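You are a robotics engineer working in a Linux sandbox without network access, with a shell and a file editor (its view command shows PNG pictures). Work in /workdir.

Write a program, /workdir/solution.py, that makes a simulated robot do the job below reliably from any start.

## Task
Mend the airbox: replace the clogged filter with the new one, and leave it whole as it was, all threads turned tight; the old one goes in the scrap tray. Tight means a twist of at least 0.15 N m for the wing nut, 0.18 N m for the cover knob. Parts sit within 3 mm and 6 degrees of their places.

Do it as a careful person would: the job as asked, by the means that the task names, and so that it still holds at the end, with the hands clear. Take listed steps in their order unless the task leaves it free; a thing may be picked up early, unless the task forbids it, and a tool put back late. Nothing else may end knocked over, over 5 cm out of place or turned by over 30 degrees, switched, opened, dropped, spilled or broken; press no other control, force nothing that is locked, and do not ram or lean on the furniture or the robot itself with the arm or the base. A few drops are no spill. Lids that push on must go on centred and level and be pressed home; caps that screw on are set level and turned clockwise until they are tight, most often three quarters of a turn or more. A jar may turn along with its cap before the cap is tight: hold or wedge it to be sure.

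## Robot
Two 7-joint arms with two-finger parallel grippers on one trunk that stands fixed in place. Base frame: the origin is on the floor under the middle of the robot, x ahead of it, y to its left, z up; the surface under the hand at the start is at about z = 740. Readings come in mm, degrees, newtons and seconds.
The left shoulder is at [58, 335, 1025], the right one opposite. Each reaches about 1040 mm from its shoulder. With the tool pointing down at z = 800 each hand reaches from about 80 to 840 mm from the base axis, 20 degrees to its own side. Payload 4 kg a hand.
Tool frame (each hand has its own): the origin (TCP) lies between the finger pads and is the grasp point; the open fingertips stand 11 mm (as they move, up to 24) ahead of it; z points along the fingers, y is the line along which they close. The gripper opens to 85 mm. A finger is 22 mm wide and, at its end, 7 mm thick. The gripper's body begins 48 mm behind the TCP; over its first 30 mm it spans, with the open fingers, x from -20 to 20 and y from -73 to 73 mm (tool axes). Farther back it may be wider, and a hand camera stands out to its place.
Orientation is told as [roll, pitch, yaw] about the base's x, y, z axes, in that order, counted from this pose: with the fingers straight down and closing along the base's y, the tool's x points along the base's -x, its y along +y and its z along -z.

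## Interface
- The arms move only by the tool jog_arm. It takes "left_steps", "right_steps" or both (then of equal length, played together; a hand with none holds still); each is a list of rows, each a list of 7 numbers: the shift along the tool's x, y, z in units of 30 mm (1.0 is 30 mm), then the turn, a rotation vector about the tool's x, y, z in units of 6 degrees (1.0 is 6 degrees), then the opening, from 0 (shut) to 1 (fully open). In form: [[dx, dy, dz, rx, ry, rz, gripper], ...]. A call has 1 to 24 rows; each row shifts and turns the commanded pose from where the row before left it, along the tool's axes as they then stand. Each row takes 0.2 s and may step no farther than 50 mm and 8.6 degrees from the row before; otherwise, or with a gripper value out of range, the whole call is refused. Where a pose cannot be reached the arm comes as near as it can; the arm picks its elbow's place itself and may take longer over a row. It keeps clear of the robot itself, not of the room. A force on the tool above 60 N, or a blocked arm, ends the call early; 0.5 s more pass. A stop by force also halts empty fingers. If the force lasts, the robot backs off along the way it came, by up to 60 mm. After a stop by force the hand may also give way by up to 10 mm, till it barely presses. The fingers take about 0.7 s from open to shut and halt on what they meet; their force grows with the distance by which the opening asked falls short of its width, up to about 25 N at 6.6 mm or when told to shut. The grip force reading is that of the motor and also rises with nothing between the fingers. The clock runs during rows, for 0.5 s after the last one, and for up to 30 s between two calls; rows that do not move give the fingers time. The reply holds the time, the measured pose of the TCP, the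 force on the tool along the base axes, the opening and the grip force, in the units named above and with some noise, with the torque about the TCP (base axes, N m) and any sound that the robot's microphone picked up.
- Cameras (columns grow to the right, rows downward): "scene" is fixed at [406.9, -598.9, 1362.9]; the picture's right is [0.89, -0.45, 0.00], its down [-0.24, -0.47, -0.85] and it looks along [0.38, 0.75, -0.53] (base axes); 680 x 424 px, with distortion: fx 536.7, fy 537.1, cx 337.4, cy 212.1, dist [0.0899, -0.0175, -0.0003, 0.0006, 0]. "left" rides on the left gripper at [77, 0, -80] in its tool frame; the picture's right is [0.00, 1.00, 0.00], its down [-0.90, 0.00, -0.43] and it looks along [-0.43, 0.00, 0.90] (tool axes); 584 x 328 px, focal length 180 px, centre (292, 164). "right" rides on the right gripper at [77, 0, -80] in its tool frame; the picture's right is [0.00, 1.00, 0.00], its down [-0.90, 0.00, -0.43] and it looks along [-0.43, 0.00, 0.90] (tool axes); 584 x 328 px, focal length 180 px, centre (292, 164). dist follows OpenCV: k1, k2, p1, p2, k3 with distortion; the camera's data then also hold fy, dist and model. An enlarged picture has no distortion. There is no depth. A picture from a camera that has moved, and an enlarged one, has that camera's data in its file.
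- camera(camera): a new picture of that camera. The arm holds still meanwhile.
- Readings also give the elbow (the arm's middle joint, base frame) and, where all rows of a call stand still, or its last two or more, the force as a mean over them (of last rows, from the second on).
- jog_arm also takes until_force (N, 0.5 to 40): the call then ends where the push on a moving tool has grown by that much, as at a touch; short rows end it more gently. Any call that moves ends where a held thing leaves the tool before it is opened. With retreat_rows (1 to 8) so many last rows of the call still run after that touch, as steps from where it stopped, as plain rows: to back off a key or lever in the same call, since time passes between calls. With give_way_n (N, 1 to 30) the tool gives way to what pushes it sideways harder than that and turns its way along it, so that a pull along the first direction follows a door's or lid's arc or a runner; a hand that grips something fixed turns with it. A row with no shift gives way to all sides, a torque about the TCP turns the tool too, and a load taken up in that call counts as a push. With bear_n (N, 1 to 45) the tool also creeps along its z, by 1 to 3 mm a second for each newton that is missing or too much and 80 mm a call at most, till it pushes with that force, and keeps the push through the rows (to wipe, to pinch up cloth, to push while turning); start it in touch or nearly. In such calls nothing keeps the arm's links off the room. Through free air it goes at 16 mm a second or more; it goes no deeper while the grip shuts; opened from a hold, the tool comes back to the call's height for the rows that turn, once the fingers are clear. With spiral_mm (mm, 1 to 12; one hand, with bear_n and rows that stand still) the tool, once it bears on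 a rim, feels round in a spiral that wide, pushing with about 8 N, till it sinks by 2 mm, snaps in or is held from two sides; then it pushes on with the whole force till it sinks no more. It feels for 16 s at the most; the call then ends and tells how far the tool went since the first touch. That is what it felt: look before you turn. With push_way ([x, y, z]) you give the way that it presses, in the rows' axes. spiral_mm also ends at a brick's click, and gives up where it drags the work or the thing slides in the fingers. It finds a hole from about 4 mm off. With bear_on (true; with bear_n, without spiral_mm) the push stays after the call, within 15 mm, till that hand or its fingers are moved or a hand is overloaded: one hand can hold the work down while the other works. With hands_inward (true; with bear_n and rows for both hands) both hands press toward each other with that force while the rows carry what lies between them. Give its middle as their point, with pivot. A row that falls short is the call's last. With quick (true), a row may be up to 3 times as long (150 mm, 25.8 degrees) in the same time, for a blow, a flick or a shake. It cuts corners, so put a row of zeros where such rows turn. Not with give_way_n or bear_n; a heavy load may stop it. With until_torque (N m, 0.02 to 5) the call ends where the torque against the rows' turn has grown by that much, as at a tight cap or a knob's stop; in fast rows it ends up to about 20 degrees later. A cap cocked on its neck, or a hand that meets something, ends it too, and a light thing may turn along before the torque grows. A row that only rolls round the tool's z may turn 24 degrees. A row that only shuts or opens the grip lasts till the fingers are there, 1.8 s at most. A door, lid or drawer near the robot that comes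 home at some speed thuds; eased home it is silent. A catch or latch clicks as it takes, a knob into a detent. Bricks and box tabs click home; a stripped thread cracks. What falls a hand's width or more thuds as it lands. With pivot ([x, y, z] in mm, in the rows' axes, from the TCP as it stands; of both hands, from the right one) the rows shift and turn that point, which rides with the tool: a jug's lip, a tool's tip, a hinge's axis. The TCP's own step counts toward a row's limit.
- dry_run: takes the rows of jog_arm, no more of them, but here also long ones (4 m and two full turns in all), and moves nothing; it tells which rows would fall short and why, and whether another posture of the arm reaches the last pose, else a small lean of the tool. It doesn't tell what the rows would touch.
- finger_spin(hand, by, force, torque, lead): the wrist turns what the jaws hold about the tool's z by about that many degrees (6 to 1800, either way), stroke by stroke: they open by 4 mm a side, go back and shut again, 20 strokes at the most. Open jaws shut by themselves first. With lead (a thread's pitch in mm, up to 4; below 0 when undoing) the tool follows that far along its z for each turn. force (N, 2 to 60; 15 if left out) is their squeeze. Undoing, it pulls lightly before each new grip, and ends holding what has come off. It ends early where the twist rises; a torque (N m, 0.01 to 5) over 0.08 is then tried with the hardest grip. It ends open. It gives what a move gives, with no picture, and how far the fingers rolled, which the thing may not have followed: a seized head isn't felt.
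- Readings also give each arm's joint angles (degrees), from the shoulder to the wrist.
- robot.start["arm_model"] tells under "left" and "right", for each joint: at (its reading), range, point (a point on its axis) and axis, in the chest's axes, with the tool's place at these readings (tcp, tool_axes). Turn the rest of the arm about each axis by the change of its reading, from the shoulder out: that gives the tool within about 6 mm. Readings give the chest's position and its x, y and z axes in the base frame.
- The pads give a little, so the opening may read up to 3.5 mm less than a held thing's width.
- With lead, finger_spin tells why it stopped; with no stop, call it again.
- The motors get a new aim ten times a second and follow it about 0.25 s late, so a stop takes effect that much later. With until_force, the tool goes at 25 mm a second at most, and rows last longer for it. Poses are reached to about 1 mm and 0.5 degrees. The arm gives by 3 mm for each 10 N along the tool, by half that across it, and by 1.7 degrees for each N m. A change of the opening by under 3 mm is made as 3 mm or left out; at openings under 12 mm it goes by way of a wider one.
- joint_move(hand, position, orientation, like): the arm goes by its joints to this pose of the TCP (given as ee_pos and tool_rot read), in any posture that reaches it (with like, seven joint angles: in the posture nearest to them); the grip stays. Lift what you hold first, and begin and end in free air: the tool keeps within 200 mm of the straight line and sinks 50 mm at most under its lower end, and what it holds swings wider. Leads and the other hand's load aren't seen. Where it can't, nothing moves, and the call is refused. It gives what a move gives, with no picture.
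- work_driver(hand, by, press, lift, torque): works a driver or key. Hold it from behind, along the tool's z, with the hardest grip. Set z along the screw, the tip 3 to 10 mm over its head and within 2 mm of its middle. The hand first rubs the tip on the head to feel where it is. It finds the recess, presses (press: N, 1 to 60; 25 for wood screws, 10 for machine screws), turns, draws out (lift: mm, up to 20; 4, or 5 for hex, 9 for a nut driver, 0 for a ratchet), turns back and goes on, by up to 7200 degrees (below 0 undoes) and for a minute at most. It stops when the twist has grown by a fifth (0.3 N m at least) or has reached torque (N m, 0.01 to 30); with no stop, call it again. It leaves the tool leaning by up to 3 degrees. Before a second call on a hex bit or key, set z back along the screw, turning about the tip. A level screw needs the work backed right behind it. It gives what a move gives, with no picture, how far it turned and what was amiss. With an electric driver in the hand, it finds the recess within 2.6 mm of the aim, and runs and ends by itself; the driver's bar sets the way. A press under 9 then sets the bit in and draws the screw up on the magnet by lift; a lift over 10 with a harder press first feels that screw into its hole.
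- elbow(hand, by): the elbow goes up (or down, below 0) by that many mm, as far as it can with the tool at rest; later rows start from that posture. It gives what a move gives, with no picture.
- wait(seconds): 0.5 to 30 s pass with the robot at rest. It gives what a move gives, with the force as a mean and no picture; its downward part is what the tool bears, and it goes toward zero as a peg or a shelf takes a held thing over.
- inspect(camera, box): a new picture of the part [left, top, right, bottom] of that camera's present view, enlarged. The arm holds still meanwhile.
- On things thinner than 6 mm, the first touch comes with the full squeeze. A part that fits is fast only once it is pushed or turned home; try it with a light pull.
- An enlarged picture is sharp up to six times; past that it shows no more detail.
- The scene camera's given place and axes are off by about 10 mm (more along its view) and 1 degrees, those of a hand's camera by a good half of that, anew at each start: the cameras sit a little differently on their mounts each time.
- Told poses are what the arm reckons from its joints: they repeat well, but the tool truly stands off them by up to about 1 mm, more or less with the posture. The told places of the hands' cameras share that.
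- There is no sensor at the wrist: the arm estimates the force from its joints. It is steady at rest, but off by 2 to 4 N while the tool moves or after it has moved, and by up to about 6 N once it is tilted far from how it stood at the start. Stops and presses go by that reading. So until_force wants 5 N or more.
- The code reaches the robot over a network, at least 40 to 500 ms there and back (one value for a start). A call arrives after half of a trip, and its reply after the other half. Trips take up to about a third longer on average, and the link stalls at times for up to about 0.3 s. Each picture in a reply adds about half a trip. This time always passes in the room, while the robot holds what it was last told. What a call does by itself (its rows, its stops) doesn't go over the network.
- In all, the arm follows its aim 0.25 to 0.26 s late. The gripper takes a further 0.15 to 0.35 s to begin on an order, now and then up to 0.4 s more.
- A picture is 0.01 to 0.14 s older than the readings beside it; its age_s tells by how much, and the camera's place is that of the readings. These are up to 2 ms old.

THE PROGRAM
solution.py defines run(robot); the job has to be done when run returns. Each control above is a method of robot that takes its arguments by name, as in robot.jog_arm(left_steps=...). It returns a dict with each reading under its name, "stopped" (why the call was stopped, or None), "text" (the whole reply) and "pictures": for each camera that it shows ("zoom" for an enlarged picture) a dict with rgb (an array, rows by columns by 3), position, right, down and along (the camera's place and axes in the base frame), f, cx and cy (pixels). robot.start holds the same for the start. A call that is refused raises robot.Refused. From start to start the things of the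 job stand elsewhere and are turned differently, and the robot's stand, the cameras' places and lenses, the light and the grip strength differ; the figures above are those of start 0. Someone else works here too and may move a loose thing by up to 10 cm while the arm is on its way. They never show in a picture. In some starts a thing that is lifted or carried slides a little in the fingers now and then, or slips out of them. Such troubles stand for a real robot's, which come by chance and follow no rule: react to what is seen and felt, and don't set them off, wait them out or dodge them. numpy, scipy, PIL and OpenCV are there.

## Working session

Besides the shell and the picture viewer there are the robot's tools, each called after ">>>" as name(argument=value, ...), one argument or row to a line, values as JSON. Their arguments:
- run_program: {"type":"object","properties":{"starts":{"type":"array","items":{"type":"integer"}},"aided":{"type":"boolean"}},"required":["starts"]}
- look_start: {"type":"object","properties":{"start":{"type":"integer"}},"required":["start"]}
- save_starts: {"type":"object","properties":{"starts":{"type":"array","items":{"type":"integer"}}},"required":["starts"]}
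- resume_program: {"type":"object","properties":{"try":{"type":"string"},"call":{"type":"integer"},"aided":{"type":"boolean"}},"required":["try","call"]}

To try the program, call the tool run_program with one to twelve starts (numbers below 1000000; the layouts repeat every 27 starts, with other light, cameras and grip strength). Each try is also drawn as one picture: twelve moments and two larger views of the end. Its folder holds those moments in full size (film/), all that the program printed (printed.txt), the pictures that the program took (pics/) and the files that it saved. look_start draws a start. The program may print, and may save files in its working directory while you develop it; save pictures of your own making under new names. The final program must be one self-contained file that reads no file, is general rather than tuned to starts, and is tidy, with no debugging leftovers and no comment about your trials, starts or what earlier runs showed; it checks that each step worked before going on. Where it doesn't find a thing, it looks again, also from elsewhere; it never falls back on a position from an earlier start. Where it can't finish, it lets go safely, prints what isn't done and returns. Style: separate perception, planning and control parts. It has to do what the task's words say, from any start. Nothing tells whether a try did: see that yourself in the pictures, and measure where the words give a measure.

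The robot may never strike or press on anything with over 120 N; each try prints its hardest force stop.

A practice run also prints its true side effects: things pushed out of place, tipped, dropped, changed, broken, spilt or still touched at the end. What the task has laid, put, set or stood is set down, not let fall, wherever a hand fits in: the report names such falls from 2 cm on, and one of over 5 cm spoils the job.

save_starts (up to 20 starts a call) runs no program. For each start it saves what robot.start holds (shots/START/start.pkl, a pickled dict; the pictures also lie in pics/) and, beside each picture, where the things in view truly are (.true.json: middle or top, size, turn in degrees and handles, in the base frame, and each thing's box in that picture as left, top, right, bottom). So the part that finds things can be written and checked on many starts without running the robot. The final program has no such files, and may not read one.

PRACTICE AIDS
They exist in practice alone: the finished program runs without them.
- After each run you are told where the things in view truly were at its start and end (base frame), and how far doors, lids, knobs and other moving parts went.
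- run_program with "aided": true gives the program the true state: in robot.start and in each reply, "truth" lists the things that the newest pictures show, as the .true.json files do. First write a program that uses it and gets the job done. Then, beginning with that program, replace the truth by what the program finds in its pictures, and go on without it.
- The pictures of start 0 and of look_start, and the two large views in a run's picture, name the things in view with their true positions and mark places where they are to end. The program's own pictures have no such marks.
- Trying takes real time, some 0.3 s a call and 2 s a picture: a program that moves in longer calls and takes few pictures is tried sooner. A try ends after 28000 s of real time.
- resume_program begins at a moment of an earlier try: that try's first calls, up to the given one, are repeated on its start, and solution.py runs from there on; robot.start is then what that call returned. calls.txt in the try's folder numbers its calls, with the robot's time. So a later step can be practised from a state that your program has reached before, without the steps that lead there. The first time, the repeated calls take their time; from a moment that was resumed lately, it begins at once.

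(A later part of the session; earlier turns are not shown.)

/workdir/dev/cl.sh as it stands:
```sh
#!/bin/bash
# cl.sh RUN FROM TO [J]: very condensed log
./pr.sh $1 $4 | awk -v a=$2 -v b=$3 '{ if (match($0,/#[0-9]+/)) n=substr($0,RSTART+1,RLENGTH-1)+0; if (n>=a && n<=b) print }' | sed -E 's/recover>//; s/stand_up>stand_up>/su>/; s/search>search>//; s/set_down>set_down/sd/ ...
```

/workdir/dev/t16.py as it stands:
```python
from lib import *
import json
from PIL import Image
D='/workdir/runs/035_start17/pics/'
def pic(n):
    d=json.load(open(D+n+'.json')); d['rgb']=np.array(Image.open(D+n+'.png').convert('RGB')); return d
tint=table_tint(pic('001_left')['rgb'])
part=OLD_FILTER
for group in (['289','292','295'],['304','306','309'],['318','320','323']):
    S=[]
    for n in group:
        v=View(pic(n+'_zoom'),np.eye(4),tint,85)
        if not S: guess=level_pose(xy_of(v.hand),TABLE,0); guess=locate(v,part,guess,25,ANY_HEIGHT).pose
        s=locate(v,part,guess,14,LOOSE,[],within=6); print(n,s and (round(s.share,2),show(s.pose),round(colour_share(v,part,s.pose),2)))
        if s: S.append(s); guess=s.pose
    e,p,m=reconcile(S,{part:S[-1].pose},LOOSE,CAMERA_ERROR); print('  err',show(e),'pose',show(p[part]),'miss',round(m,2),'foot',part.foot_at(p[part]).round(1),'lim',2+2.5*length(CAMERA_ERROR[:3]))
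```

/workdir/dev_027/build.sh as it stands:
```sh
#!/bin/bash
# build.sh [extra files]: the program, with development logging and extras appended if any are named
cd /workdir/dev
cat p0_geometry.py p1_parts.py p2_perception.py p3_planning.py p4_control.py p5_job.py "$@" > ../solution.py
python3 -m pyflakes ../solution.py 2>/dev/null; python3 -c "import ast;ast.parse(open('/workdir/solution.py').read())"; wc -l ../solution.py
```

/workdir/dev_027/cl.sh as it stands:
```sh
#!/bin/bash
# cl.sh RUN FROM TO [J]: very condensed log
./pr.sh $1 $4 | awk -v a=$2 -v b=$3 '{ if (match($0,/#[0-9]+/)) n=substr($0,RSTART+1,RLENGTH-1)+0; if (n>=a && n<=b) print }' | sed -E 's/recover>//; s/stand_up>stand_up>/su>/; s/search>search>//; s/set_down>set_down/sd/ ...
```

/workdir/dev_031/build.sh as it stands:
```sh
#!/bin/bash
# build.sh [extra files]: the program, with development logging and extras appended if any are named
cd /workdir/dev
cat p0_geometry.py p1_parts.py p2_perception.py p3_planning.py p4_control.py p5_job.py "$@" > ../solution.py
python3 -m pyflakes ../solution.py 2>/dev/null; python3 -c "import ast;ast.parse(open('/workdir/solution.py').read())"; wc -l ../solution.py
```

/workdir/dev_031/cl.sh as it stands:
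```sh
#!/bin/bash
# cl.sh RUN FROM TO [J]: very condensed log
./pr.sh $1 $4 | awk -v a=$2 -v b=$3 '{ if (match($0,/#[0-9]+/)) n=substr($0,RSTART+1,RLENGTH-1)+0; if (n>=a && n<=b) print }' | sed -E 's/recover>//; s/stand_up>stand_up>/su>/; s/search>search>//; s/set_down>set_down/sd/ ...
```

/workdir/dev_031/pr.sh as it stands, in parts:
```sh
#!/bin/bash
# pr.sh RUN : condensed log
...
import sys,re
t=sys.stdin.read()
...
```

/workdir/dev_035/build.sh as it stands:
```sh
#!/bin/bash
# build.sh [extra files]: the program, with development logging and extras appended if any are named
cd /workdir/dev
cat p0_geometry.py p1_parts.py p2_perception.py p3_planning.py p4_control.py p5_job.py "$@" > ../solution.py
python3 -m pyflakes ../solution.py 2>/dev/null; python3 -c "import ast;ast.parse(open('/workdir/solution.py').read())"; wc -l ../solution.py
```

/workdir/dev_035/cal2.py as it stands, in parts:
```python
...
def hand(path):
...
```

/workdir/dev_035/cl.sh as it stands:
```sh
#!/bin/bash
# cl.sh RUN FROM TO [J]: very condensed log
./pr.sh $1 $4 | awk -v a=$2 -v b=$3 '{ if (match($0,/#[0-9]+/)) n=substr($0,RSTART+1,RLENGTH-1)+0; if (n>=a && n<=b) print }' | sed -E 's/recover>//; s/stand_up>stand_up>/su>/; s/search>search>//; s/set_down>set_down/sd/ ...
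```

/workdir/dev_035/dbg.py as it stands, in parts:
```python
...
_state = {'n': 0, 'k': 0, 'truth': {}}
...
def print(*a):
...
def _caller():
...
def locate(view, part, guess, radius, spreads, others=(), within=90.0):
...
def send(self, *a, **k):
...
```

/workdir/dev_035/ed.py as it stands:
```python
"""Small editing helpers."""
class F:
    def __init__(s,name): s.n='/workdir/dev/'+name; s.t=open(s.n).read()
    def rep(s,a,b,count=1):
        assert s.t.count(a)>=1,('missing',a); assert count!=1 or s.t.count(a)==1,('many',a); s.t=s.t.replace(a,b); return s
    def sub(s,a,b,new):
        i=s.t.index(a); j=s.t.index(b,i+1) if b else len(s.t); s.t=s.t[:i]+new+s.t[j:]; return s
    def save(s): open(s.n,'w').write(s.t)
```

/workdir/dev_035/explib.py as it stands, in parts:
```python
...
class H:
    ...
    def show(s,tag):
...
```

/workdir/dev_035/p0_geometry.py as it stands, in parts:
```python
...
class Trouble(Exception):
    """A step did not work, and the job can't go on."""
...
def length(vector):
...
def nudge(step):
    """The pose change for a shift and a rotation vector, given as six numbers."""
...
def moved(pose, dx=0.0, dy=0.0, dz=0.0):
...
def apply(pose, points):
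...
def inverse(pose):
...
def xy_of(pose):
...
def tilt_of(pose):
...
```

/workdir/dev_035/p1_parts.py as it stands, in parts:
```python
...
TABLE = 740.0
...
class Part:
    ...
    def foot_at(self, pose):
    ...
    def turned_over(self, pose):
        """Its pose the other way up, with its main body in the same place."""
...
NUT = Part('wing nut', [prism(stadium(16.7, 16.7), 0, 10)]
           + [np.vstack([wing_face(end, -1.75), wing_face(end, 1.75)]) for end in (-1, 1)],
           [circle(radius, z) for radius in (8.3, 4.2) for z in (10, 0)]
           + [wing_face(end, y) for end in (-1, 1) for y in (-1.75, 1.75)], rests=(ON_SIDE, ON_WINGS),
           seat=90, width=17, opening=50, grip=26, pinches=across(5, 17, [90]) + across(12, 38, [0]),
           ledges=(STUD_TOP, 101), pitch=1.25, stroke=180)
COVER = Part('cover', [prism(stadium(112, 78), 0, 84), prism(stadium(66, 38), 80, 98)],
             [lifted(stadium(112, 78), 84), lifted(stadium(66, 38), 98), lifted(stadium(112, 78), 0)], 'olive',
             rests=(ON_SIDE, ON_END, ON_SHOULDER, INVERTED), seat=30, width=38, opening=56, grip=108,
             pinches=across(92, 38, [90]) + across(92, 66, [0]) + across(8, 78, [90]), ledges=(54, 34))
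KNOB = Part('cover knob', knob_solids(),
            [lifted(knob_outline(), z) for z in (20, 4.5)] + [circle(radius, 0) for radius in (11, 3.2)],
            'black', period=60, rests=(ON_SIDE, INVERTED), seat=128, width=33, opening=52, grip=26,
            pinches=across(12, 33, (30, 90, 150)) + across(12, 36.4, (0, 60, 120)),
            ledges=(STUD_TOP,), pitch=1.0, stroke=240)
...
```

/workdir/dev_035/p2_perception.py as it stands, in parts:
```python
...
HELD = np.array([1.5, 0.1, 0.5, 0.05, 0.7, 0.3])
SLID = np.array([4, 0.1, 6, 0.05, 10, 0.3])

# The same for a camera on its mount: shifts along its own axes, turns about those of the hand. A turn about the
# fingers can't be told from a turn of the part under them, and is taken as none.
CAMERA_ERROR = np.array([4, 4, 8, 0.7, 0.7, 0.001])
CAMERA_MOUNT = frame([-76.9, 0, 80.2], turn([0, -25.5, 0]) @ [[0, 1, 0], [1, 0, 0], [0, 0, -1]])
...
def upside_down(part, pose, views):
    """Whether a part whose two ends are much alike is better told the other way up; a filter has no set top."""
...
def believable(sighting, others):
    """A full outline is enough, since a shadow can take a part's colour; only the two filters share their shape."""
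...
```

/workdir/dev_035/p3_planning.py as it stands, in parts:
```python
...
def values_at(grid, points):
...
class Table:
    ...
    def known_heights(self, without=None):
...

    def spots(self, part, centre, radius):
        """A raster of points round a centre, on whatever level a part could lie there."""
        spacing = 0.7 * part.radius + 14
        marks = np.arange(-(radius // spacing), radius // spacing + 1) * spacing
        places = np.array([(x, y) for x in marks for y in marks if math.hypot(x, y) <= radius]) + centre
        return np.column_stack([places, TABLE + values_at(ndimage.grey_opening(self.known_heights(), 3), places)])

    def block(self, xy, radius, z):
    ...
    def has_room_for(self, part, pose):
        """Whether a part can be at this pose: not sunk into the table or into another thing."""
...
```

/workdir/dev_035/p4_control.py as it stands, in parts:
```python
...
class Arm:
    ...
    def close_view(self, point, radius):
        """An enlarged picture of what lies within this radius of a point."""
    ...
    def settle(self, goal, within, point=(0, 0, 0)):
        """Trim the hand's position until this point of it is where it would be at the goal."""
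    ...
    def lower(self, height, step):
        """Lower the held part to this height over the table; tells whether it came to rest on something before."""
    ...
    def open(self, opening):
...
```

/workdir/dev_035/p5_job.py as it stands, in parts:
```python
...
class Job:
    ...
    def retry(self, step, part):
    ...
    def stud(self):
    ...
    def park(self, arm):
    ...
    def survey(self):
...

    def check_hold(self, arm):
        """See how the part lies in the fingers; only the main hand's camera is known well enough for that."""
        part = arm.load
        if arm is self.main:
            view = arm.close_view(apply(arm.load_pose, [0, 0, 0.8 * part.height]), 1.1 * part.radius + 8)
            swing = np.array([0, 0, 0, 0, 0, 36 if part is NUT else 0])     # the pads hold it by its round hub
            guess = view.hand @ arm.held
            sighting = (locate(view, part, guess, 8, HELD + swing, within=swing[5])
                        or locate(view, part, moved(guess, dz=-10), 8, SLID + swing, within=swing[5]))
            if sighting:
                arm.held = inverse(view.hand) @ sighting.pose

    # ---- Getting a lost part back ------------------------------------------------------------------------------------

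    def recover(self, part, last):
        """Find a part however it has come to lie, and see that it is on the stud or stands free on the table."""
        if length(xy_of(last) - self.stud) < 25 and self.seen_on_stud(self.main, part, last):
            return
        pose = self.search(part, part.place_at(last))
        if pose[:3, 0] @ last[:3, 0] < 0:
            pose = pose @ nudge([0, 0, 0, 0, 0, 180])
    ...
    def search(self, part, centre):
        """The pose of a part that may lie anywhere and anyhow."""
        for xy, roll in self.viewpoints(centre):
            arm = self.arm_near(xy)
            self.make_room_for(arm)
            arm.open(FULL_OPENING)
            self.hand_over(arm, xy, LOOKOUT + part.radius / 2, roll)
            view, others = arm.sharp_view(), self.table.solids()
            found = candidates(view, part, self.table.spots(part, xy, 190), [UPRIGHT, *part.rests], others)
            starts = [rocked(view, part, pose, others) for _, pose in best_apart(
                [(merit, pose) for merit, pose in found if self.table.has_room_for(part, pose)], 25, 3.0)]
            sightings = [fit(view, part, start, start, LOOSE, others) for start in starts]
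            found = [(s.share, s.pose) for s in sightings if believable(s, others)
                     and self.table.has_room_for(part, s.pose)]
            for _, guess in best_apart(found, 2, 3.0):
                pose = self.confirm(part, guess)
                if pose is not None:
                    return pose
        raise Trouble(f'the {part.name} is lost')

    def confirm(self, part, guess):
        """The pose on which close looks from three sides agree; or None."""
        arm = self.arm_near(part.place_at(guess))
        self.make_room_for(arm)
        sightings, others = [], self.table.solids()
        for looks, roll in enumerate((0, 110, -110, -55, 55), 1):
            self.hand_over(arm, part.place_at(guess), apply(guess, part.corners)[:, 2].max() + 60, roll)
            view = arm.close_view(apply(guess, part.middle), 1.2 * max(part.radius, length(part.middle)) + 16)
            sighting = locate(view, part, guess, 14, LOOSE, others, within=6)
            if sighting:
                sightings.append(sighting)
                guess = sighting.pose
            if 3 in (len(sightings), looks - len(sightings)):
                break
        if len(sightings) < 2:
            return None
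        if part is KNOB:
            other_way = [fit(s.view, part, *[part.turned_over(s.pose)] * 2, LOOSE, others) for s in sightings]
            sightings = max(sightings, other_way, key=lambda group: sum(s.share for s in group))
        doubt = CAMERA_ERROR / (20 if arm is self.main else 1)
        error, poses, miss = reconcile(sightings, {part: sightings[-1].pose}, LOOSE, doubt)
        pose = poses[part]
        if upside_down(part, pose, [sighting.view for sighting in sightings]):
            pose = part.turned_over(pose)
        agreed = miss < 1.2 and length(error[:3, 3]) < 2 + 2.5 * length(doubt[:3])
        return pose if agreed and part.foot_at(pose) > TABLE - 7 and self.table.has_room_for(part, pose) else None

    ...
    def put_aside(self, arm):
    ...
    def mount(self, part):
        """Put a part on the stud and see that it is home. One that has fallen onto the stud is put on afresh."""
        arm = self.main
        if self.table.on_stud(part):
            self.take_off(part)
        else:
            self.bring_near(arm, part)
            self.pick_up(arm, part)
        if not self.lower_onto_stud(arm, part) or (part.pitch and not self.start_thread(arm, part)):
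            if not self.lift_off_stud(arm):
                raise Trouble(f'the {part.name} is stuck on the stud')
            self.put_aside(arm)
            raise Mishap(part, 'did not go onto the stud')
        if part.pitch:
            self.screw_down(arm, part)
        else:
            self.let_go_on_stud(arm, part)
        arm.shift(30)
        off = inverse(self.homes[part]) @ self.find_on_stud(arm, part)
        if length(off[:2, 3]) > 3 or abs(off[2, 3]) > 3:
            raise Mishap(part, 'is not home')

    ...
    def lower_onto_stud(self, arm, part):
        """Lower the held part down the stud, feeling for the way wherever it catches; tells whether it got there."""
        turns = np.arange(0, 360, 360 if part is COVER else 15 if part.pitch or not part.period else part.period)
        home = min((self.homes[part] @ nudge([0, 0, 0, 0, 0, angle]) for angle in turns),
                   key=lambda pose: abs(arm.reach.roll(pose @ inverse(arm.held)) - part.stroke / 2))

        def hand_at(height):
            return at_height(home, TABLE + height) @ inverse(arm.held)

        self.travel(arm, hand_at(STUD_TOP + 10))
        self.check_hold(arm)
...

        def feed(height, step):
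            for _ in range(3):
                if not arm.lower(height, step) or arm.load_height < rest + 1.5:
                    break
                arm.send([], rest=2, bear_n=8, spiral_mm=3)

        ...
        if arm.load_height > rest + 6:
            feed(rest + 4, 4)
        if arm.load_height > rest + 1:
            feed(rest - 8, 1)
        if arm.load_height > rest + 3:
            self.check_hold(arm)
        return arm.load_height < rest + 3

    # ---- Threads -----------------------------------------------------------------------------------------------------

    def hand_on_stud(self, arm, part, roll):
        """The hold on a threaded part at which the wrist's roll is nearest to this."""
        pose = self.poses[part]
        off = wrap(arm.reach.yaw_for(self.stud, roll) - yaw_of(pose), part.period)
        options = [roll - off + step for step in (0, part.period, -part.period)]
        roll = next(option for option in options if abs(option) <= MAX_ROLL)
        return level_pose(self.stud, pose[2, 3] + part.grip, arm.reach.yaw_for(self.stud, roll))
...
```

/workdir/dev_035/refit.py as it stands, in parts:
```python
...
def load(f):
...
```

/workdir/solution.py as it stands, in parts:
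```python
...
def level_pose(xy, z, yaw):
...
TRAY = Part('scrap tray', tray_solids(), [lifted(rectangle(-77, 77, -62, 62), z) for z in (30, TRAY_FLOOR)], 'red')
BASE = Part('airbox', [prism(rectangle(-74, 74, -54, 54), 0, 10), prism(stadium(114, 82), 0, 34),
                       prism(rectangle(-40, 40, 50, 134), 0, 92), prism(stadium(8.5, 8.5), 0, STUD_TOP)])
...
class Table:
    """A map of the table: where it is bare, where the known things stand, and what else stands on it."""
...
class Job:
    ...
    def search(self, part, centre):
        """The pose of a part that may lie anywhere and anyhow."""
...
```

```bash
cd /workdir/dev && cat > /tmp/e.py <<'E'
from ed import F
f=F('p3_planning.py')
f.rep("""    def spots(self, part, centre, radius):
""","""    def levels(self, places):
        \"\"\"The z at which a part could lie at each of these places.\"\"\"
        return TABLE + values_at(ndimage.grey_opening(self.known_heights(), 3), places)

    def settled(self, part, pose):
        \"\"\"The pose, raised or lowered onto the level under the part's foot if that is near.\"\"\"
        corners, foot = apply(pose, part.corners), part.foot_at(pose)
        gap = np.median(self.levels(corners[corners[:, 2] < foot + 3])) - foot
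        return moved(pose, dz=gap) if abs(gap) < 22 else pose

    def spots(self, part, centre, radius):
""")
f.rep("""        return np.column_stack([places, TABLE + values_at(ndimage.grey_opening(self.known_heights(), 3), places)])
""","""        return np.column_stack([places, self.levels(places)])
""")
f.save()
f=F('p5_job.py')
f.sub("    def check_hold(self, arm):","    # ---- Getting a lost","""    def check_hold(self, arm):
        \"\"\"See how the part lies in the fingers and tell whether that showed; only the main hand sees well enough.\"\"\"
        if arm is not self.main:
            return False
        part = arm.load
        view = arm.close_view(apply(arm.load_pose, [0, 0, 0.8 * part.height]), 1.1 * part.radius + 8)
        swing = np.array([0, 0, 0, 0, 0, 36 if part is NUT else 0])     # the pads hold it by its round hub
        sightings = [locate(view, part, view.hand @ arm.held, 8, HELD + swing, within=swing[5])]
        if not sightings[0] or sightings[0].share < 0.7:
            sightings += [locate(view, part, view.hand @ slide @ arm.held, 8, SLID + swing, within=swing[5])
                          for slide in SLIDES]
        sighting = max(filter(None, sightings), key=lambda s: s.share + 0.08 * (s is sightings[0]), default=None)
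        if sighting:
            arm.held = inverse(view.hand) @ sighting.pose
        return sighting is not None

""")
f.rep("""            found = [(s.share, s.pose) for s in sightings if believable(s, others)
                     and self.table.has_room_for(part, s.pose)]
""","""            found = [(s.share, s.pose) for s in sightings if believable(s, others)
                     and self.table.has_room_for(part, self.judged(arm, part, s.pose))]
""")
f.rep("""    def confirm(self, part, guess):
""","""    def judged(self, arm, part, pose):
        \"\"\"The likely pose of a part that this hand has seen; the helper's camera tells a height only roughly.\"\"\"
        return pose if arm is self.main else self.table.settled(part, pose)

    def confirm(self, part, guess):
""")
f.rep("""        pose = poses[part]
        if upside_down(part, pose, [sighting.view for sighting in sightings]):
            pose = part.turned_over(pose)
""","""        pose = poses[part]
        if upside_down(part, pose, [sighting.view for sighting in sightings]):
            pose = part.turned_over(pose)
        pose = self.judged(arm, part, pose)
""")
f.sub("\n        def feed(height, step):","    # ---- Threads","""        for ledge in (*part.ledges, rest):
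            if arm.load_height < rest + 1 or not self.feed(arm, ledge + 4, 4, rest):
                break
            if ledge != rest and abs(arm.load_height - ledge - 4) < 2:
                arm.settle(hand_at(ledge + 4), 0.3, arm.held[:3, 3])
            if not self.feed(arm, ledge - 9, 1, rest):
                break
        return arm.load_height < rest + 3 and tilt_of(arm.load_pose) < 8

    def feed(self, arm, height, step, rest):
        \"\"\"Lower the held part on the stud; tells whether it got to this height, or to the one where it is to rest.

        Where it catches, the hand feels round for the way, unless the part has come to hang askew in the fingers.
        \"\"\"
        for _ in range(3):
            if not arm.lower(height, step) or arm.load_height < rest + 1.5:
                return True
            if not self.check_hold(arm) or tilt_of(arm.load_pose) > 5 or length(xy_of(arm.load_pose) - self.stud) > 5:
                return False
            if arm.load_height > rest + 1.5:
                arm.send([], rest=2, bear_n=8, spiral_mm=3)
        return False

""")
f.rep("""        \"\"\"Lower the held part down the stud, feeling for the way wherever it catches; tells whether it got there.\"\"\"
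""","""        \"\"\"Lower the held part down the stud, slowly wherever it may catch; tells whether it got there.\"\"\"
""")
f.rep("""                raise Trouble(f'the {part.name} is stuck on the stud')
            self.put_aside(arm)
""","""                raise Trouble(f'the {part.name} is stuck on the stud')
            self.check_hold(arm)
            self.put_aside(arm)
""")
f.save()
f=F('p2_perception.py')
f.rep("""SLID = np.array([4, 0.1, 6, 0.05, 10, 0.3])
""","""SLID = np.array([4, 0.1, 6, 0.05, 10, 0.3])

# Ways in which a part may have moved in the fingers: down them, or swung about the line between the pads.
SLIDES = [nudge([0, 0, -10, 0, 0, 0])] + [nudge([0.3 * angle, 0, 0, 0, angle, 0]) for angle in (-24, -12, 12, 24)]
""")
f.save()
E
PYTHONPATH=. python3 /tmp/e.py && ./build.sh dbg.py; awk 'length>120{print FILENAME": "FNR": "length}' p*.py; cat > t17.py <<'E'
"""Old in-hand looks through the new check: does it keep the plain answer where nothing slid?"""
from refit import *
import random
fs=[f for f in sorted(glob.glob('/workdir/runs/03[0-3]_*/loc*.pkl'))]
random.seed(1); random.shuffle(fs); n=0; weak=0
for f in fs:
    d=pickle.load(open(f,'rb'))
    if d['spreads'][0]>3 or not d['truth']: continue
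    d,v,p=load(f); held=inverse(v.hand)@d['guess']; sw=np.array([0,0,0,0,0,36 if p is NUT else 0]); n+=1
    S=[locate(v,p,d['guess'],8,HELD+sw,within=sw[5])]
    if not S[0] or S[0].share<0.7:
        weak+=1
        S+=[locate(v,p,v.hand@s@held,8,SLID+sw,within=sw[5]) for s in SLIDES]
        b=max(filter(None,S),key=lambda s:s.share+0.08*(s is S[0]),default=None)
        if b is not S[0] or b is None: print(f[14:],p.name,[s and round(s.share,2) for s in S],b and (apply(b.pose,p.middle).round(1).tolist(),round(tilt_of(b.pose))),d['truth']['centre'],d['truth']['tilt'])
print(n,weak)
print(apply(SLIDES[-1],[0,0,-17]).round(1))
E
OMP_NUM_THREADS=1 timeout 550 python3 t17.py
```

```text
2035 ../solution.py
033_start118/loc0447k.pkl cover knob [0.65, 0.74, None, None, None, None] ([628.6, -205.3, 778.7], 0) [628.0, -205.0, 780.0] 0
032_start124/loc0081k.pkl cover knob [None, 0.7, None, None, 0.71, None] ([649.6, -0.3, 887.7], 9) [650.0, 0.0, 888.0] 9
031_start84/loc0077k.pkl cover knob [0.63, 0.73, None, 0.55, None, None] ([649.5, -0.6, 896.4], 0) [650.0, 0.0, 898.0] 0
033_start151/loc0076k.pkl cover knob [0.65, 0.74, None, 0.57, None, 0.56] ([650.5, -1.9, 896.8], 0) [650.0, -1.0, 897.0] 0
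032_start123/loc0080k.pkl cover knob [0.66, 0.76, None, None, None, None] ([650.3, -0.5, 896.3], 0) [650.0, 0.0, 897.0] 0
716 74
[  0.3   0.  -15.5]
```

```bash
cd /workdir/dev && sed -i 's/s.share + 0.08 \* (s is sightings\[0\])/s.share + 0.15 * (s is sightings[0])/' p5_job.py && cat > exp_jam.py <<'E'


# ---- experiment: a wrong belief about the cover's hold over the stud, so that it is lowered askew
_check = Job.check_hold
def _wrong(job, arm):
    seen = _check(job, arm)
    if _state.get('angles') and arm.load is COVER and 'lower_onto_stud' in _caller() + _tb.extract_stack()[-2].name and _tb.extract_stack()[-2].name == 'lower_onto_stud':
        a = _state['angles'].pop(); arm.held = nudge([0.3 * a, 0, 0, 0, a, 0]) @ arm.held; print('belief off by', a)
    return seen
Job.check_hold = _wrong
def _exp(job):
    job.survey()
    for p in (KNOB, COVER): job.retry(job.set_aside, p)
    _state['angles'] = [4, -7, 12, -16] if job.stud[0] > 625 else [-4, 7, -12, 16]
    for p in (COVER, KNOB): job.retry(job.mount, p)
    job.park(job.main); print('left', _state['angles'])
Job.run = _exp
E
./build.sh dbg.py exp_jam.py
```

```text
2052 ../solution.py
```

>>> run_program(
  starts=[17,18,19,20],
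  aided=true,
)

```text
start 17: the program ran to its end; ended at 844 s after 367 calls; force stops 0; side effects: none; picture: runs/036_start17/film.png
truly, at the start (base frame, mm): new filter middle [538.0, -258.0, 765.0], turned -173.0 degrees; airbox cover middle [600.0, -50.0, 819.0], turned -90.0 degrees; cover knob middle [600.0, -50.0, 878.0], turned -90.0 degrees; scrap tray top [685.0, 202.0, 744.0], turned -69.0 degrees; scrap tray middle [685.0, 202.0, 755.0], turned -69.0 degrees
truly, at the end (base frame, mm): new filter middle [538.0, -258.0, 765.0], turned -173.0 degrees; airbox cover middle [600.0, -51.0, 819.0], turned -92.0 degrees; cover knob middle [600.0, -50.0, 878.0], turned -103.0 degrees; scrap tray top [685.0, 202.0, 744.0], turned -69.0 degrees
#117 belief off by 16
#130 the cover did not go onto the stud; looking for it again
#174 the cover left the fingers; looking for it again
#227 belief off by -12
#241 the cover did not go onto the stud; looking for it again
#268 belief off by 7
#367 left [-4]
#367 real seconds 880

start 18: the program ran to its end; ended at 635 s after 325 calls; force stops 0; side effects: none; picture: runs/036_start18/film.png
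truly, at the start (base frame, mm): new filter middle [524.0, -212.0, 765.0], turned -106.0 degrees; airbox cover middle [650.0, -50.0, 819.0], turned -90.0 degrees; cover knob middle [650.0, -50.0, 878.0], turned -90.0 degrees; scrap tray top [543.0, 154.0, 744.0], turned -109.0 degrees; scrap tray middle [543.0, 154.0, 755.0], turned -109.0 degrees
truly, at the end (base frame, mm): new filter middle [524.0, -212.0, 765.0], turned -106.0 degrees; airbox cover middle [650.0, -49.0, 819.0], turned -90.0 degrees; cover knob middle [650.0, -50.0, 878.0], turned -111.0 degrees; scrap tray top [543.0, 154.0, 744.0], turned -109.0 degrees; scrap tray middle [543.0, 154.0, 755.0], turned -109.0 degrees
#138 belief off by -16
#151 the cover did not go onto the stud; looking for it again
#180 belief off by 12
#193 the cover did not go onto the stud; looking for it again
#221 belief off by -7
#325 left [4]
#325 real seconds 728

start 19: the program ran to its end; ended at 620 s after 302 calls; force stops 0; side effects: none; picture: runs/036_start19/film.png
truly, at the start (base frame, mm): new filter middle [746.0, -94.0, 765.0], turned 91.0 degrees; airbox cover middle [600.0, 100.0, 819.0], turned -90.0 degrees; cover knob middle [600.0, 100.0, 878.0], turned -90.0 degrees; scrap tray top [642.0, 325.0, 744.0], turned -55.0 degrees; scrap tray middle [642.0, 325.0, 755.0], turned -55.0 degrees
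truly, at the end (base frame, mm): new filter middle [746.0, -94.0, 765.0], turned 91.0 degrees; airbox cover middle [599.0, 100.0, 819.0], turned -90.0 degrees; cover knob middle [600.0, 100.0, 878.0], turned -106.0 degrees; scrap tray top [642.0, 325.0, 744.0], turned -55.0 degrees; scrap tray middle [642.0, 325.0, 755.0], turned -55.0 degrees
#122 belief off by 16
#129 the cover left the fingers; looking for it again
#170 belief off by -12
#202 the cover knob was missed by the fingers; looking for it again
#302 left [-4, 7]
#302 real seconds 689

start 20: the program ran to its end; ended at 814 s after 398 calls; force stops 0; side effects: none; picture: runs/036_start20/film.png
truly, at the start (base frame, mm): new filter middle [557.0, -246.0, 765.0], turned 144.0 degrees; airbox cover middle [650.0, -50.0, 819.0], turned -90.0 degrees; cover knob middle [650.0, -50.0, 878.0], turned -90.0 degrees; scrap tray top [555.0, 149.0, 744.0], turned -86.0 degrees
truly, at the end (base frame, mm): new filter middle [557.0, -246.0, 765.0], turned 144.0 degrees; airbox cover middle [650.0, -49.0, 819.0], turned -90.0 degrees; cover knob middle [650.0, -50.0, 878.0], turned -106.0 degrees; scrap tray top [555.0, 149.0, 744.0], turned -86.0 degrees; scrap tray middle [555.0, 149.0, 755.0], turned -86.0 degrees
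#119 belief off by -16
#132 the cover did not go onto the stud; looking for it again
#159 belief off by 12
#172 the cover did not go onto the stud; looking for it again
#200 belief off by -7
#224 the cover did not go onto the stud; looking for it again
#251 belief off by 4
#274 the cover did not go onto the stud; looking for it again
#398 left []
#398 real seconds 883
```

```bash
cd /workdir/dev && c(){ W=400 ./cl.sh "$@" | sed -E 's/ col [0-9.]+//; s/ F\[[^]]*\]//; s/pose \[[^]]*\] //; s/\{[^}]*\} //; s/[a-z_>]*(feed|los|set_down|sd)>/\1>/' | cut -c1-170; }; c 036_start17 120 130 | grep -E "LOC|STOP" ; echo ..; c 036_start17 166 175 | grep -E "LOC|STOP|shut_on"; echo; c 036_start20 252 268 | grep -E "LOC|STOP|bear|feed"
```

```text
#120 r _exp>lower_onto_stud>lower>shift g0 -> [599.4,-46.4,939.0] [0,-15.9,-90.4] w38.1 STOP row 3 force h 92.4
   LOC #121 _exp>lower_onto_stud>_wrong>check_hold cover NONE shares [0.35,0.28,0.23] inhand [-18.86,0.04,-96.82,-0.03,16.33,-0.08] TRUE [600,-62.0] 820.0 -90.0 16
   LOC #121 _exp>lower_onto_stud>_wrong>check_hold cover NONE shares [0.38,0.38,0.32] inhand [-23.47,0.06,-118.51,-0.04,14.63,-0.09] TRUE [600,-62.0] 820.0 -90.0 16
   LOC #121 _exp>lower_onto_stud>_wrong>check_hold cover NONE shares [0.51,0.49,0.46] inhand [-0.17,0.07,-107.79,0.01,-2.62,-0.1] TRUE [600,-62.0] 820.0 -90.0 16
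   LOC #121 _exp>lower_onto_stud>_wrong>check_hold cover ok shares [0.83,0.82,0.59] inhand [-0.44,0.05,-108.16,-0.02,0.02,-0.1] TRUE [600,-62.0] 820.0 -90.0 16
   LOC #121 _exp>lower_onto_stud>_wrong>check_hold cover NONE shares [0.36,0.3,0.25] inhand [-39.56,0.04,-105.61,-0.06,28.77,-0.1] TRUE [600,-62.0] 820.0 -90.0 16
   LOC #121 _exp>lower_onto_stud>_wrong>check_hold cover NONE shares [0.33,0.28,0.19] inhand [-61.59,-5.54,-86.91,-0.08,39.33,-0.11] TRUE [600,-62.0] 820.0 -90.0 16
   LOC #123 _exp>_wrong>check_hold cover ok shares [0.84,0.84,0.84] inhand [-0.29,0.05,-108.21,-0.01,-0.06,-0.07] TRUE [600,-62.0] 872.0 -90.0 16
#126 r set_down>lower>shift g0 -> [675.0,-338.8,847.9] [0,0.1,179.7] w38.1 STOP row 15 force h -0.1
#127 r set_down>lower>shift g0 -> [675.4,-338.7,847.6] [0,0.1,179.7] w38.1 STOP row 7 force h -0.4
..
#173 r _exp>stand_up>close_in>shut_on g0  -> [755.5,-296.5,841.6] [0.2,0,-90.4] w66.0 
#174 r _exp>stand_up>shift g0 -> [755.2,-295.5,866.5] [0.1,0,-90.3] w53.0 STOP row 4 the held thing left the tool h 28.2

#264 r _exp>lower_onto_stud>lower>shift g0 -> [650.7,-47.4,885.7] [-0.3,-4.7,-89.8] w38.1 STOP row 7 force h 37.7
   LOC #265 _exp>lower_onto_stud>_wrong>check_hold cover ok shares [0.92,0.92,0.92] inhand [-1.41,-0.02,-108.11,0,0.63,-0.05] TRUE [651.0,-52.0] 774.0 -90.0 4
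   LOC #267 _exp>_wrong>check_hold cover ok shares [0.85,0.85,0.85] inhand [-1.2,-0.03,-108.19,0,0.53,-0.07] TRUE [651.0,-52.0] 885.0 -90.0 4
```

```bash
cd /workdir/dev && ./build.sh dbg.py
```

```text
2035 ../solution.py
```

>>> run_program(
  starts=[17,18,44,45,46,47,48,49,50,51,52,53],
  aided=true,
)

```text
start 17: the program ran to its end; ended at 1303 s after 563 calls; force stops 0; side effects: none; picture: runs/037_start17/film.png
truly, at the start (base frame, mm): new filter middle [538.0, -258.0, 765.0], turned -173.0 degrees; airbox cover middle [600.0, -50.0, 819.0], turned -90.0 degrees; cover knob middle [600.0, -50.0, 878.0], turned -90.0 degrees; scrap tray top [685.0, 202.0, 744.0], turned -69.0 degrees; scrap tray middle [685.0, 202.0, 755.0], turned -69.0 degrees
truly, at the end (base frame, mm): new filter middle [600.0, -50.0, 795.0], turned -90.0 degrees; airbox cover middle [600.0, -49.0, 819.0], turned -90.0 degrees; cover knob middle [600.0, -50.0, 878.0], turned -108.0 degrees; scrap tray top [685.0, 202.0, 744.0], turned -69.0 degrees
#256 the new filter left the fingers; looking for it again
#467 the cover knob is not as it was; looking for it again
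#563 real seconds 1151

start 18: the program ran to its end; ended at 1129 s after 563 calls; force stops 0; side effects: none; picture: runs/037_start18/film.png
truly, at the start (base frame, mm): new filter middle [524.0, -212.0, 765.0], turned -106.0 degrees; airbox cover middle [650.0, -50.0, 819.0], turned -90.0 degrees; cover knob middle [650.0, -50.0, 878.0], turned -90.0 degrees; scrap tray top [543.0, 154.0, 744.0], turned -109.0 degrees; scrap tray middle [543.0, 154.0, 755.0], turned -109.0 degrees
truly, at the end (base frame, mm): new filter middle [650.0, -50.0, 795.0], turned -90.0 degrees; airbox cover middle [651.0, -50.0, 819.0], turned -90.0 degrees; cover knob middle [650.0, -50.0, 878.0], turned -104.0 degrees; clogged filter middle [551.0, 150.0, 769.0], turned 71.0 degrees; scrap tray top [543.0, 154.0, 744.0], turned -109.0 degrees; scrap tray middle [543.0, 154.0, 755.0], turned -109.0 degrees
#231 the clogged filter left the fingers; looking for it again
#289 the new filter left the fingers; looking for it again
#563 real seconds 1046

start 44: the program ran to its end; ended at 1141 s after 504 calls; force stops 0; side effects: none; picture: runs/037_start44/film.png
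truly, at the start (base frame, mm): new filter middle [538.0, -258.0, 765.0], turned -173.0 degrees; airbox cover middle [600.0, -50.0, 819.0], turned -90.0 degrees; cover knob middle [600.0, -50.0, 878.0], turned -90.0 degrees; scrap tray top [685.0, 202.0, 744.0], turned -69.0 degrees; scrap tray middle [685.0, 202.0, 755.0], turned -69.0 degrees
truly, at the end (base frame, mm): new filter middle [601.0, -49.0, 795.0], turned -90.0 degrees; airbox cover middle [601.0, -50.0, 819.0], turned -90.0 degrees; cover knob middle [600.0, -50.0, 878.0], turned -104.0 degrees; clogged filter middle [689.0, 202.0, 769.0], turned 111.0 degrees; scrap tray top [685.0, 202.0, 744.0], turned -69.0 degrees
#504 real seconds 1053

start 45: the program ran to its end; ended at 1397 s after 568 calls; force stops 0; side effects: none; picture: runs/037_start45/film.png
truly, at the start (base frame, mm): new filter middle [524.0, -212.0, 765.0], turned -106.0 degrees; airbox cover middle [650.0, -50.0, 819.0], turned -90.0 degrees; cover knob middle [650.0, -50.0, 878.0], turned -90.0 degrees; scrap tray top [543.0, 154.0, 744.0], turned -109.0 degrees; scrap tray middle [543.0, 154.0, 755.0], turned -109.0 degrees
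truly, at the end (base frame, mm): new filter middle [651.0, -50.0, 795.0], turned -90.0 degrees; airbox cover middle [650.0, -49.0, 819.0], turned -90.0 degrees; cover knob middle [650.0, -50.0, 878.0], turned -105.0 degrees; clogged filter middle [543.0, 154.0, 769.0], turned 71.0 degrees; scrap tray top [543.0, 154.0, 744.0], turned -109.0 degrees; scrap tray middle [543.0, 154.0, 755.0], turned -109.0 degrees
#236 the clogged filter was missed by the fingers; looking for it again
#568 real seconds 1202

start 46: the program ran to its end; ended at 1082 s after 537 calls; force stops 0; side effects: none; picture: runs/037_start46/film.png
truly, at the start (base frame, mm): new filter middle [746.0, -94.0, 765.0], turned 91.0 degrees; airbox cover middle [600.0, 100.0, 819.0], turned -90.0 degrees; cover knob middle [600.0, 100.0, 878.0], turned -90.0 degrees; scrap tray top [642.0, 325.0, 744.0], turned -55.0 degrees; scrap tray middle [642.0, 325.0, 755.0], turned -55.0 degrees
truly, at the end (base frame, mm): new filter middle [601.0, 100.0, 795.0], turned -90.0 degrees; airbox cover middle [600.0, 99.0, 819.0], turned -90.0 degrees; cover knob middle [600.0, 100.0, 878.0], turned -105.0 degrees; clogged filter middle [643.0, 324.0, 769.0], turned -56.0 degrees; scrap tray top [642.0, 325.0, 744.0], turned -55.0 degrees; scrap tray middle [642.0, 325.0, 755.0], turned -55.0 degrees
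#198 the sealing plate left the fingers; looking for it again
#537 real seconds 998

start 47: the program ran to its end; ended at 1477 s after 622 calls; force stops 0; side effects: none; picture: runs/037_start47/film.png
truly, at the start (base frame, mm): new filter middle [557.0, -246.0, 765.0], turned 144.0 degrees; airbox cover middle [650.0, -50.0, 819.0], turned -90.0 degrees; cover knob middle [650.0, -50.0, 878.0], turned -90.0 degrees; scrap tray top [555.0, 149.0, 744.0], turned -86.0 degrees; scrap tray middle [555.0, 149.0, 755.0], turned -86.0 degrees
truly, at the end (base frame, mm): new filter middle [651.0, -50.0, 795.0], turned -90.0 degrees; airbox cover middle [650.0, -51.0, 819.0], turned -90.0 degrees; cover knob middle [650.0, -50.0, 878.0], turned -103.0 degrees; clogged filter middle [555.0, 150.0, 769.0], turned -86.0 degrees; scrap tray top [555.0, 149.0, 744.0], turned -86.0 degrees; scrap tray middle [555.0, 149.0, 755.0], turned -86.0 degrees
#242 the new filter was missed by the fingers; looking for it again
#268 the new filter left the fingers; looking for it again
#323 the sealing plate was missed by the fingers; looking for it again
#622 real seconds 1292

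start 48: the program ran to its end; ended at 1392 s after 627 calls; force stops 0; side effects: none; picture: runs/037_start48/film.png
truly, at the start (base frame, mm): new filter middle [529.0, 2.0, 765.0], turned -8.0 degrees; airbox cover middle [650.0, 50.0, 819.0], turned -90.0 degrees; cover knob middle [650.0, 50.0, 878.0], turned -90.0 degrees; scrap tray top [731.0, 314.0, 744.0], turned -128.0 degrees; scrap tray middle [731.0, 314.0, 755.0], turned -128.0 degrees
truly, at the end (base frame, mm): new filter middle [650.0, 50.0, 795.0], turned -90.0 degrees; airbox cover middle [650.0, 50.0, 819.0], turned -90.0 degrees; cover knob middle [650.0, 50.0, 878.0], turned -102.0 degrees; clogged filter middle [733.0, 317.0, 769.0], turned 53.0 degrees; scrap tray top [731.0, 314.0, 744.0], turned -128.0 degrees; scrap tray middle [731.0, 314.0, 755.0], turned -128.0 degrees
#224 the clogged filter left the fingers; looking for it again
#270 the clogged filter left the fingers; looking for it again
#295 the clogged filter left the fingers; looking for it again
#501 the cover left the fingers; looking for it again
#627 real seconds 1173

start 49: the program ran to its end; ended at 1158 s after 534 calls; force stops 0; side effects: none; picture: runs/037_start49/film.png
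truly, at the start (base frame, mm): new filter middle [560.0, -174.0, 765.0], turned 20.0 degrees; airbox cover middle [650.0, 0.0, 819.0], turned -90.0 degrees; cover knob middle [650.0, 0.0, 878.0], turned -90.0 degrees; scrap tray top [539.0, 235.0, 744.0], turned -83.0 degrees; scrap tray middle [539.0, 235.0, 755.0], turned -83.0 degrees
truly, at the end (base frame, mm): new filter middle [651.0, 0.0, 795.0], turned -90.0 degrees; airbox cover middle [650.0, 0.0, 819.0], turned -91.0 degrees; cover knob middle [650.0, 0.0, 878.0], turned -108.0 degrees; clogged filter middle [540.0, 235.0, 769.0], turned -83.0 degrees; scrap tray top [539.0, 235.0, 744.0], turned -83.0 degrees; scrap tray middle [539.0, 235.0, 755.0], turned -83.0 degrees
#534 real seconds 1016

start 50: the program ran to its end; ended at 1156 s after 564 calls; force stops 0; side effects: none; picture: runs/037_start50/film.png
truly, at the start (base frame, mm): new filter middle [606.0, -145.0, 765.0], turned 119.0 degrees; airbox cover middle [600.0, 50.0, 819.0], turned -90.0 degrees; cover knob middle [600.0, 50.0, 878.0], turned -90.0 degrees; scrap tray top [598.0, 315.0, 744.0], turned -77.0 degrees; scrap tray middle [598.0, 315.0, 755.0], turned -77.0 degrees
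truly, at the end (base frame, mm): new filter middle [600.0, 49.0, 795.0], turned 90.0 degrees; airbox cover middle [600.0, 50.0, 819.0], turned -90.0 degrees; cover knob middle [600.0, 50.0, 878.0], turned -101.0 degrees
#286 the sealing plate left the fingers; looking for it again
#309 the sealing plate was missed by the fingers; looking for it again
#564 real seconds 1037

start 51: the program ran to its end; ended at 1048 s after 500 calls; force stops 0; side effects: none; picture: runs/037_start51/film.png
truly, at the start (base frame, mm): new filter middle [561.0, -189.0, 765.0], turned -31.0 degrees; airbox cover middle [650.0, 50.0, 819.0], turned -90.0 degrees; cover knob middle [650.0, 50.0, 878.0], turned -90.0 degrees; scrap tray top [663.0, 315.0, 744.0], turned -113.0 degrees
truly, at the end (base frame, mm): new filter middle [650.0, 50.0, 795.0], turned -90.0 degrees; airbox cover middle [650.0, 50.0, 819.0], turned -90.0 degrees; cover knob middle [650.0, 50.0, 878.0], turned -104.0 degrees; clogged filter middle [664.0, 318.0, 769.0], turned 67.0 degrees; scrap tray middle [663.0, 315.0, 755.0], turned -113.0 degrees
#500 real seconds 961

start 52: the program ran to its end; ended at 1022 s after 498 calls; force stops 0; side effects: none; picture: runs/037_start52/film.png
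truly, at the start (base frame, mm): new filter middle [588.0, -149.0, 765.0], turned -139.0 degrees; airbox cover middle [600.0, 100.0, 819.0], turned -90.0 degrees; cover knob middle [600.0, 100.0, 878.0], turned -90.0 degrees; scrap tray top [563.0, 371.0, 744.0], turned -96.0 degrees; scrap tray middle [563.0, 371.0, 755.0], turned -96.0 degrees
truly, at the end (base frame, mm): new filter middle [600.0, 100.0, 795.0], turned 90.0 degrees; airbox cover middle [600.0, 99.0, 819.0], turned -90.0 degrees; cover knob middle [600.0, 100.0, 878.0], turned -99.0 degrees; clogged filter middle [564.0, 370.0, 769.0], turned 84.0 degrees; scrap tray middle [563.0, 371.0, 755.0], turned -96.0 degrees
#498 real seconds 926

start 53: the program ran to its end; ended at 1160 s after 510 calls; force stops 0; side effects: none; picture: runs/037_start53/film.png
truly, at the start (base frame, mm): new filter middle [668.0, -107.0, 765.0], turned 159.0 degrees; airbox cover middle [650.0, 50.0, 819.0], turned -90.0 degrees; cover knob middle [650.0, 50.0, 878.0], turned -90.0 degrees; scrap tray top [594.0, 224.0, 744.0], turned -84.0 degrees; scrap tray middle [594.0, 224.0, 755.0], turned -84.0 degrees
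truly, at the end (base frame, mm): new filter middle [651.0, 50.0, 795.0], turned 90.0 degrees; airbox cover middle [650.0, 49.0, 819.0], turned -90.0 degrees; cover knob middle [650.0, 50.0, 878.0], turned -101.0 degrees; clogged filter middle [595.0, 223.0, 769.0], turned -84.0 degrees; scrap tray top [594.0, 224.0, 744.0], turned -84.0 degrees; scrap tray middle [594.0, 224.0, 755.0], turned -84.0 degrees
#510 real seconds 1045
```

```bash
cd /workdir/dev && export OMP_NUM_THREADS=1 && cat >> t16.py <<'E'
T=Table(); T.poses[TRAY]=level_pose([685,202],TABLE,-69); T.poses[BASE]=level_pose([600,-50],TABLE,-90)
q=T.settled(part,p[part]); print('settled',show(q),'foot',part.foot_at(q).round(1),'room',T.has_room_for(part,q))
E
python3 t16.py | tail -1; cd ../runs; for s in 17 50; do grep "LOC.*clogged" 037_start$s/log.txt | tail -1 | sed -E 's/shares.*TRUE/TRUE/' | cut -c1-160; done; python3 - <<'E'
import re,glob
for f in sorted(glob.glob('/workdir/runs/037_start*/log.txt')):
    L=[l for l in open(f) if l.startswith('#')]
    out=[]
    for i,l in enumerate(L):
        if 'tighten>open' in l:
            a=float(re.search(r'Mz(-?[\d.]+)',L[i-1])[1]); b=float(re.search(r'Mz(-?[\d.]+)',L[i+1])[1]); out.append(round(a-b,2))
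    print(f[18:25],out,set(re.findall(r'(crack\w*|thud\w*)',open(f).read())) or '',end=' | ')
E
echo; grep -h "CAL.*filter" 037_start4[57]/log.txt | cut -c1-220; cd ../dev && ./build.sh && rm -rf ../dev_038 && cp -r ../dev ../dev_038 && md5sum ../solution.py
```

```text
settled [539.56 171.61 740.11  -0.05  -0.13   5.72] foot 740.0 room True
   LOC #241 scrap>find_on_table>look clogged filter ok TRUE [685.0, 201.0] 744.0 110.0 0
   LOC #227 scrap>find_on_table>look clogged filter ok TRUE [599.0, 314.0] 744.0 -77.0 0
start17 [0.37, 0.52]  | start18 [0.4, 0.37]  | start44 [0.35, 0.43]  | start45 [0.52, 0.58]  | start46 [0.55, 0.58]  | start47 [0.48, 0.39]  | start48 [0.43, 0.36]  | start49 [0.25, 0.67, 0.55]  | start50 [0.56, 0.36]  | start51 [0.38, 0.41]  | start52 [0.37, 0.36]  | start53 [0.26, 0.65, 0.32]  | 
   CAL [-0.01, -0.19, -0.35, 0.02, 0.01, 0.0] {'clogged filter': ([489.19, -100.89, 766.07, 90.02, -0.37, -2.71], [488.0, -125.9, 766.1], 90)} 0.52 TRUE [([487.0, -127.0, 767.0], 177.0, 90)]
   CAL [0.0, -0.09, -0.17, 0.03, 0.0, 0.0] {'new filter': ([554.38, -252.79, 739.61, 0.16, -0.01, 143.29], [554.4, -252.7, 764.6], 0)} 0.25 TRUE [([555.0, -253.0, 765.0], 143.0, 0)]
   CAL [0.1, -0.08, -0.15, 0.02, 0.0, 0.0] {'new filter': ([568.12, -233.01, 739.6, -0.08, -0.06, -24.93], [568.1, -233.0, 764.6], 0)} 0.3 TRUE [([568.0, -233.0, 765.0], 155.0, 0)]
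1963 ../solution.py
1dbfcfa2cce2c455211deacfcde705f8  ../solution.py
```

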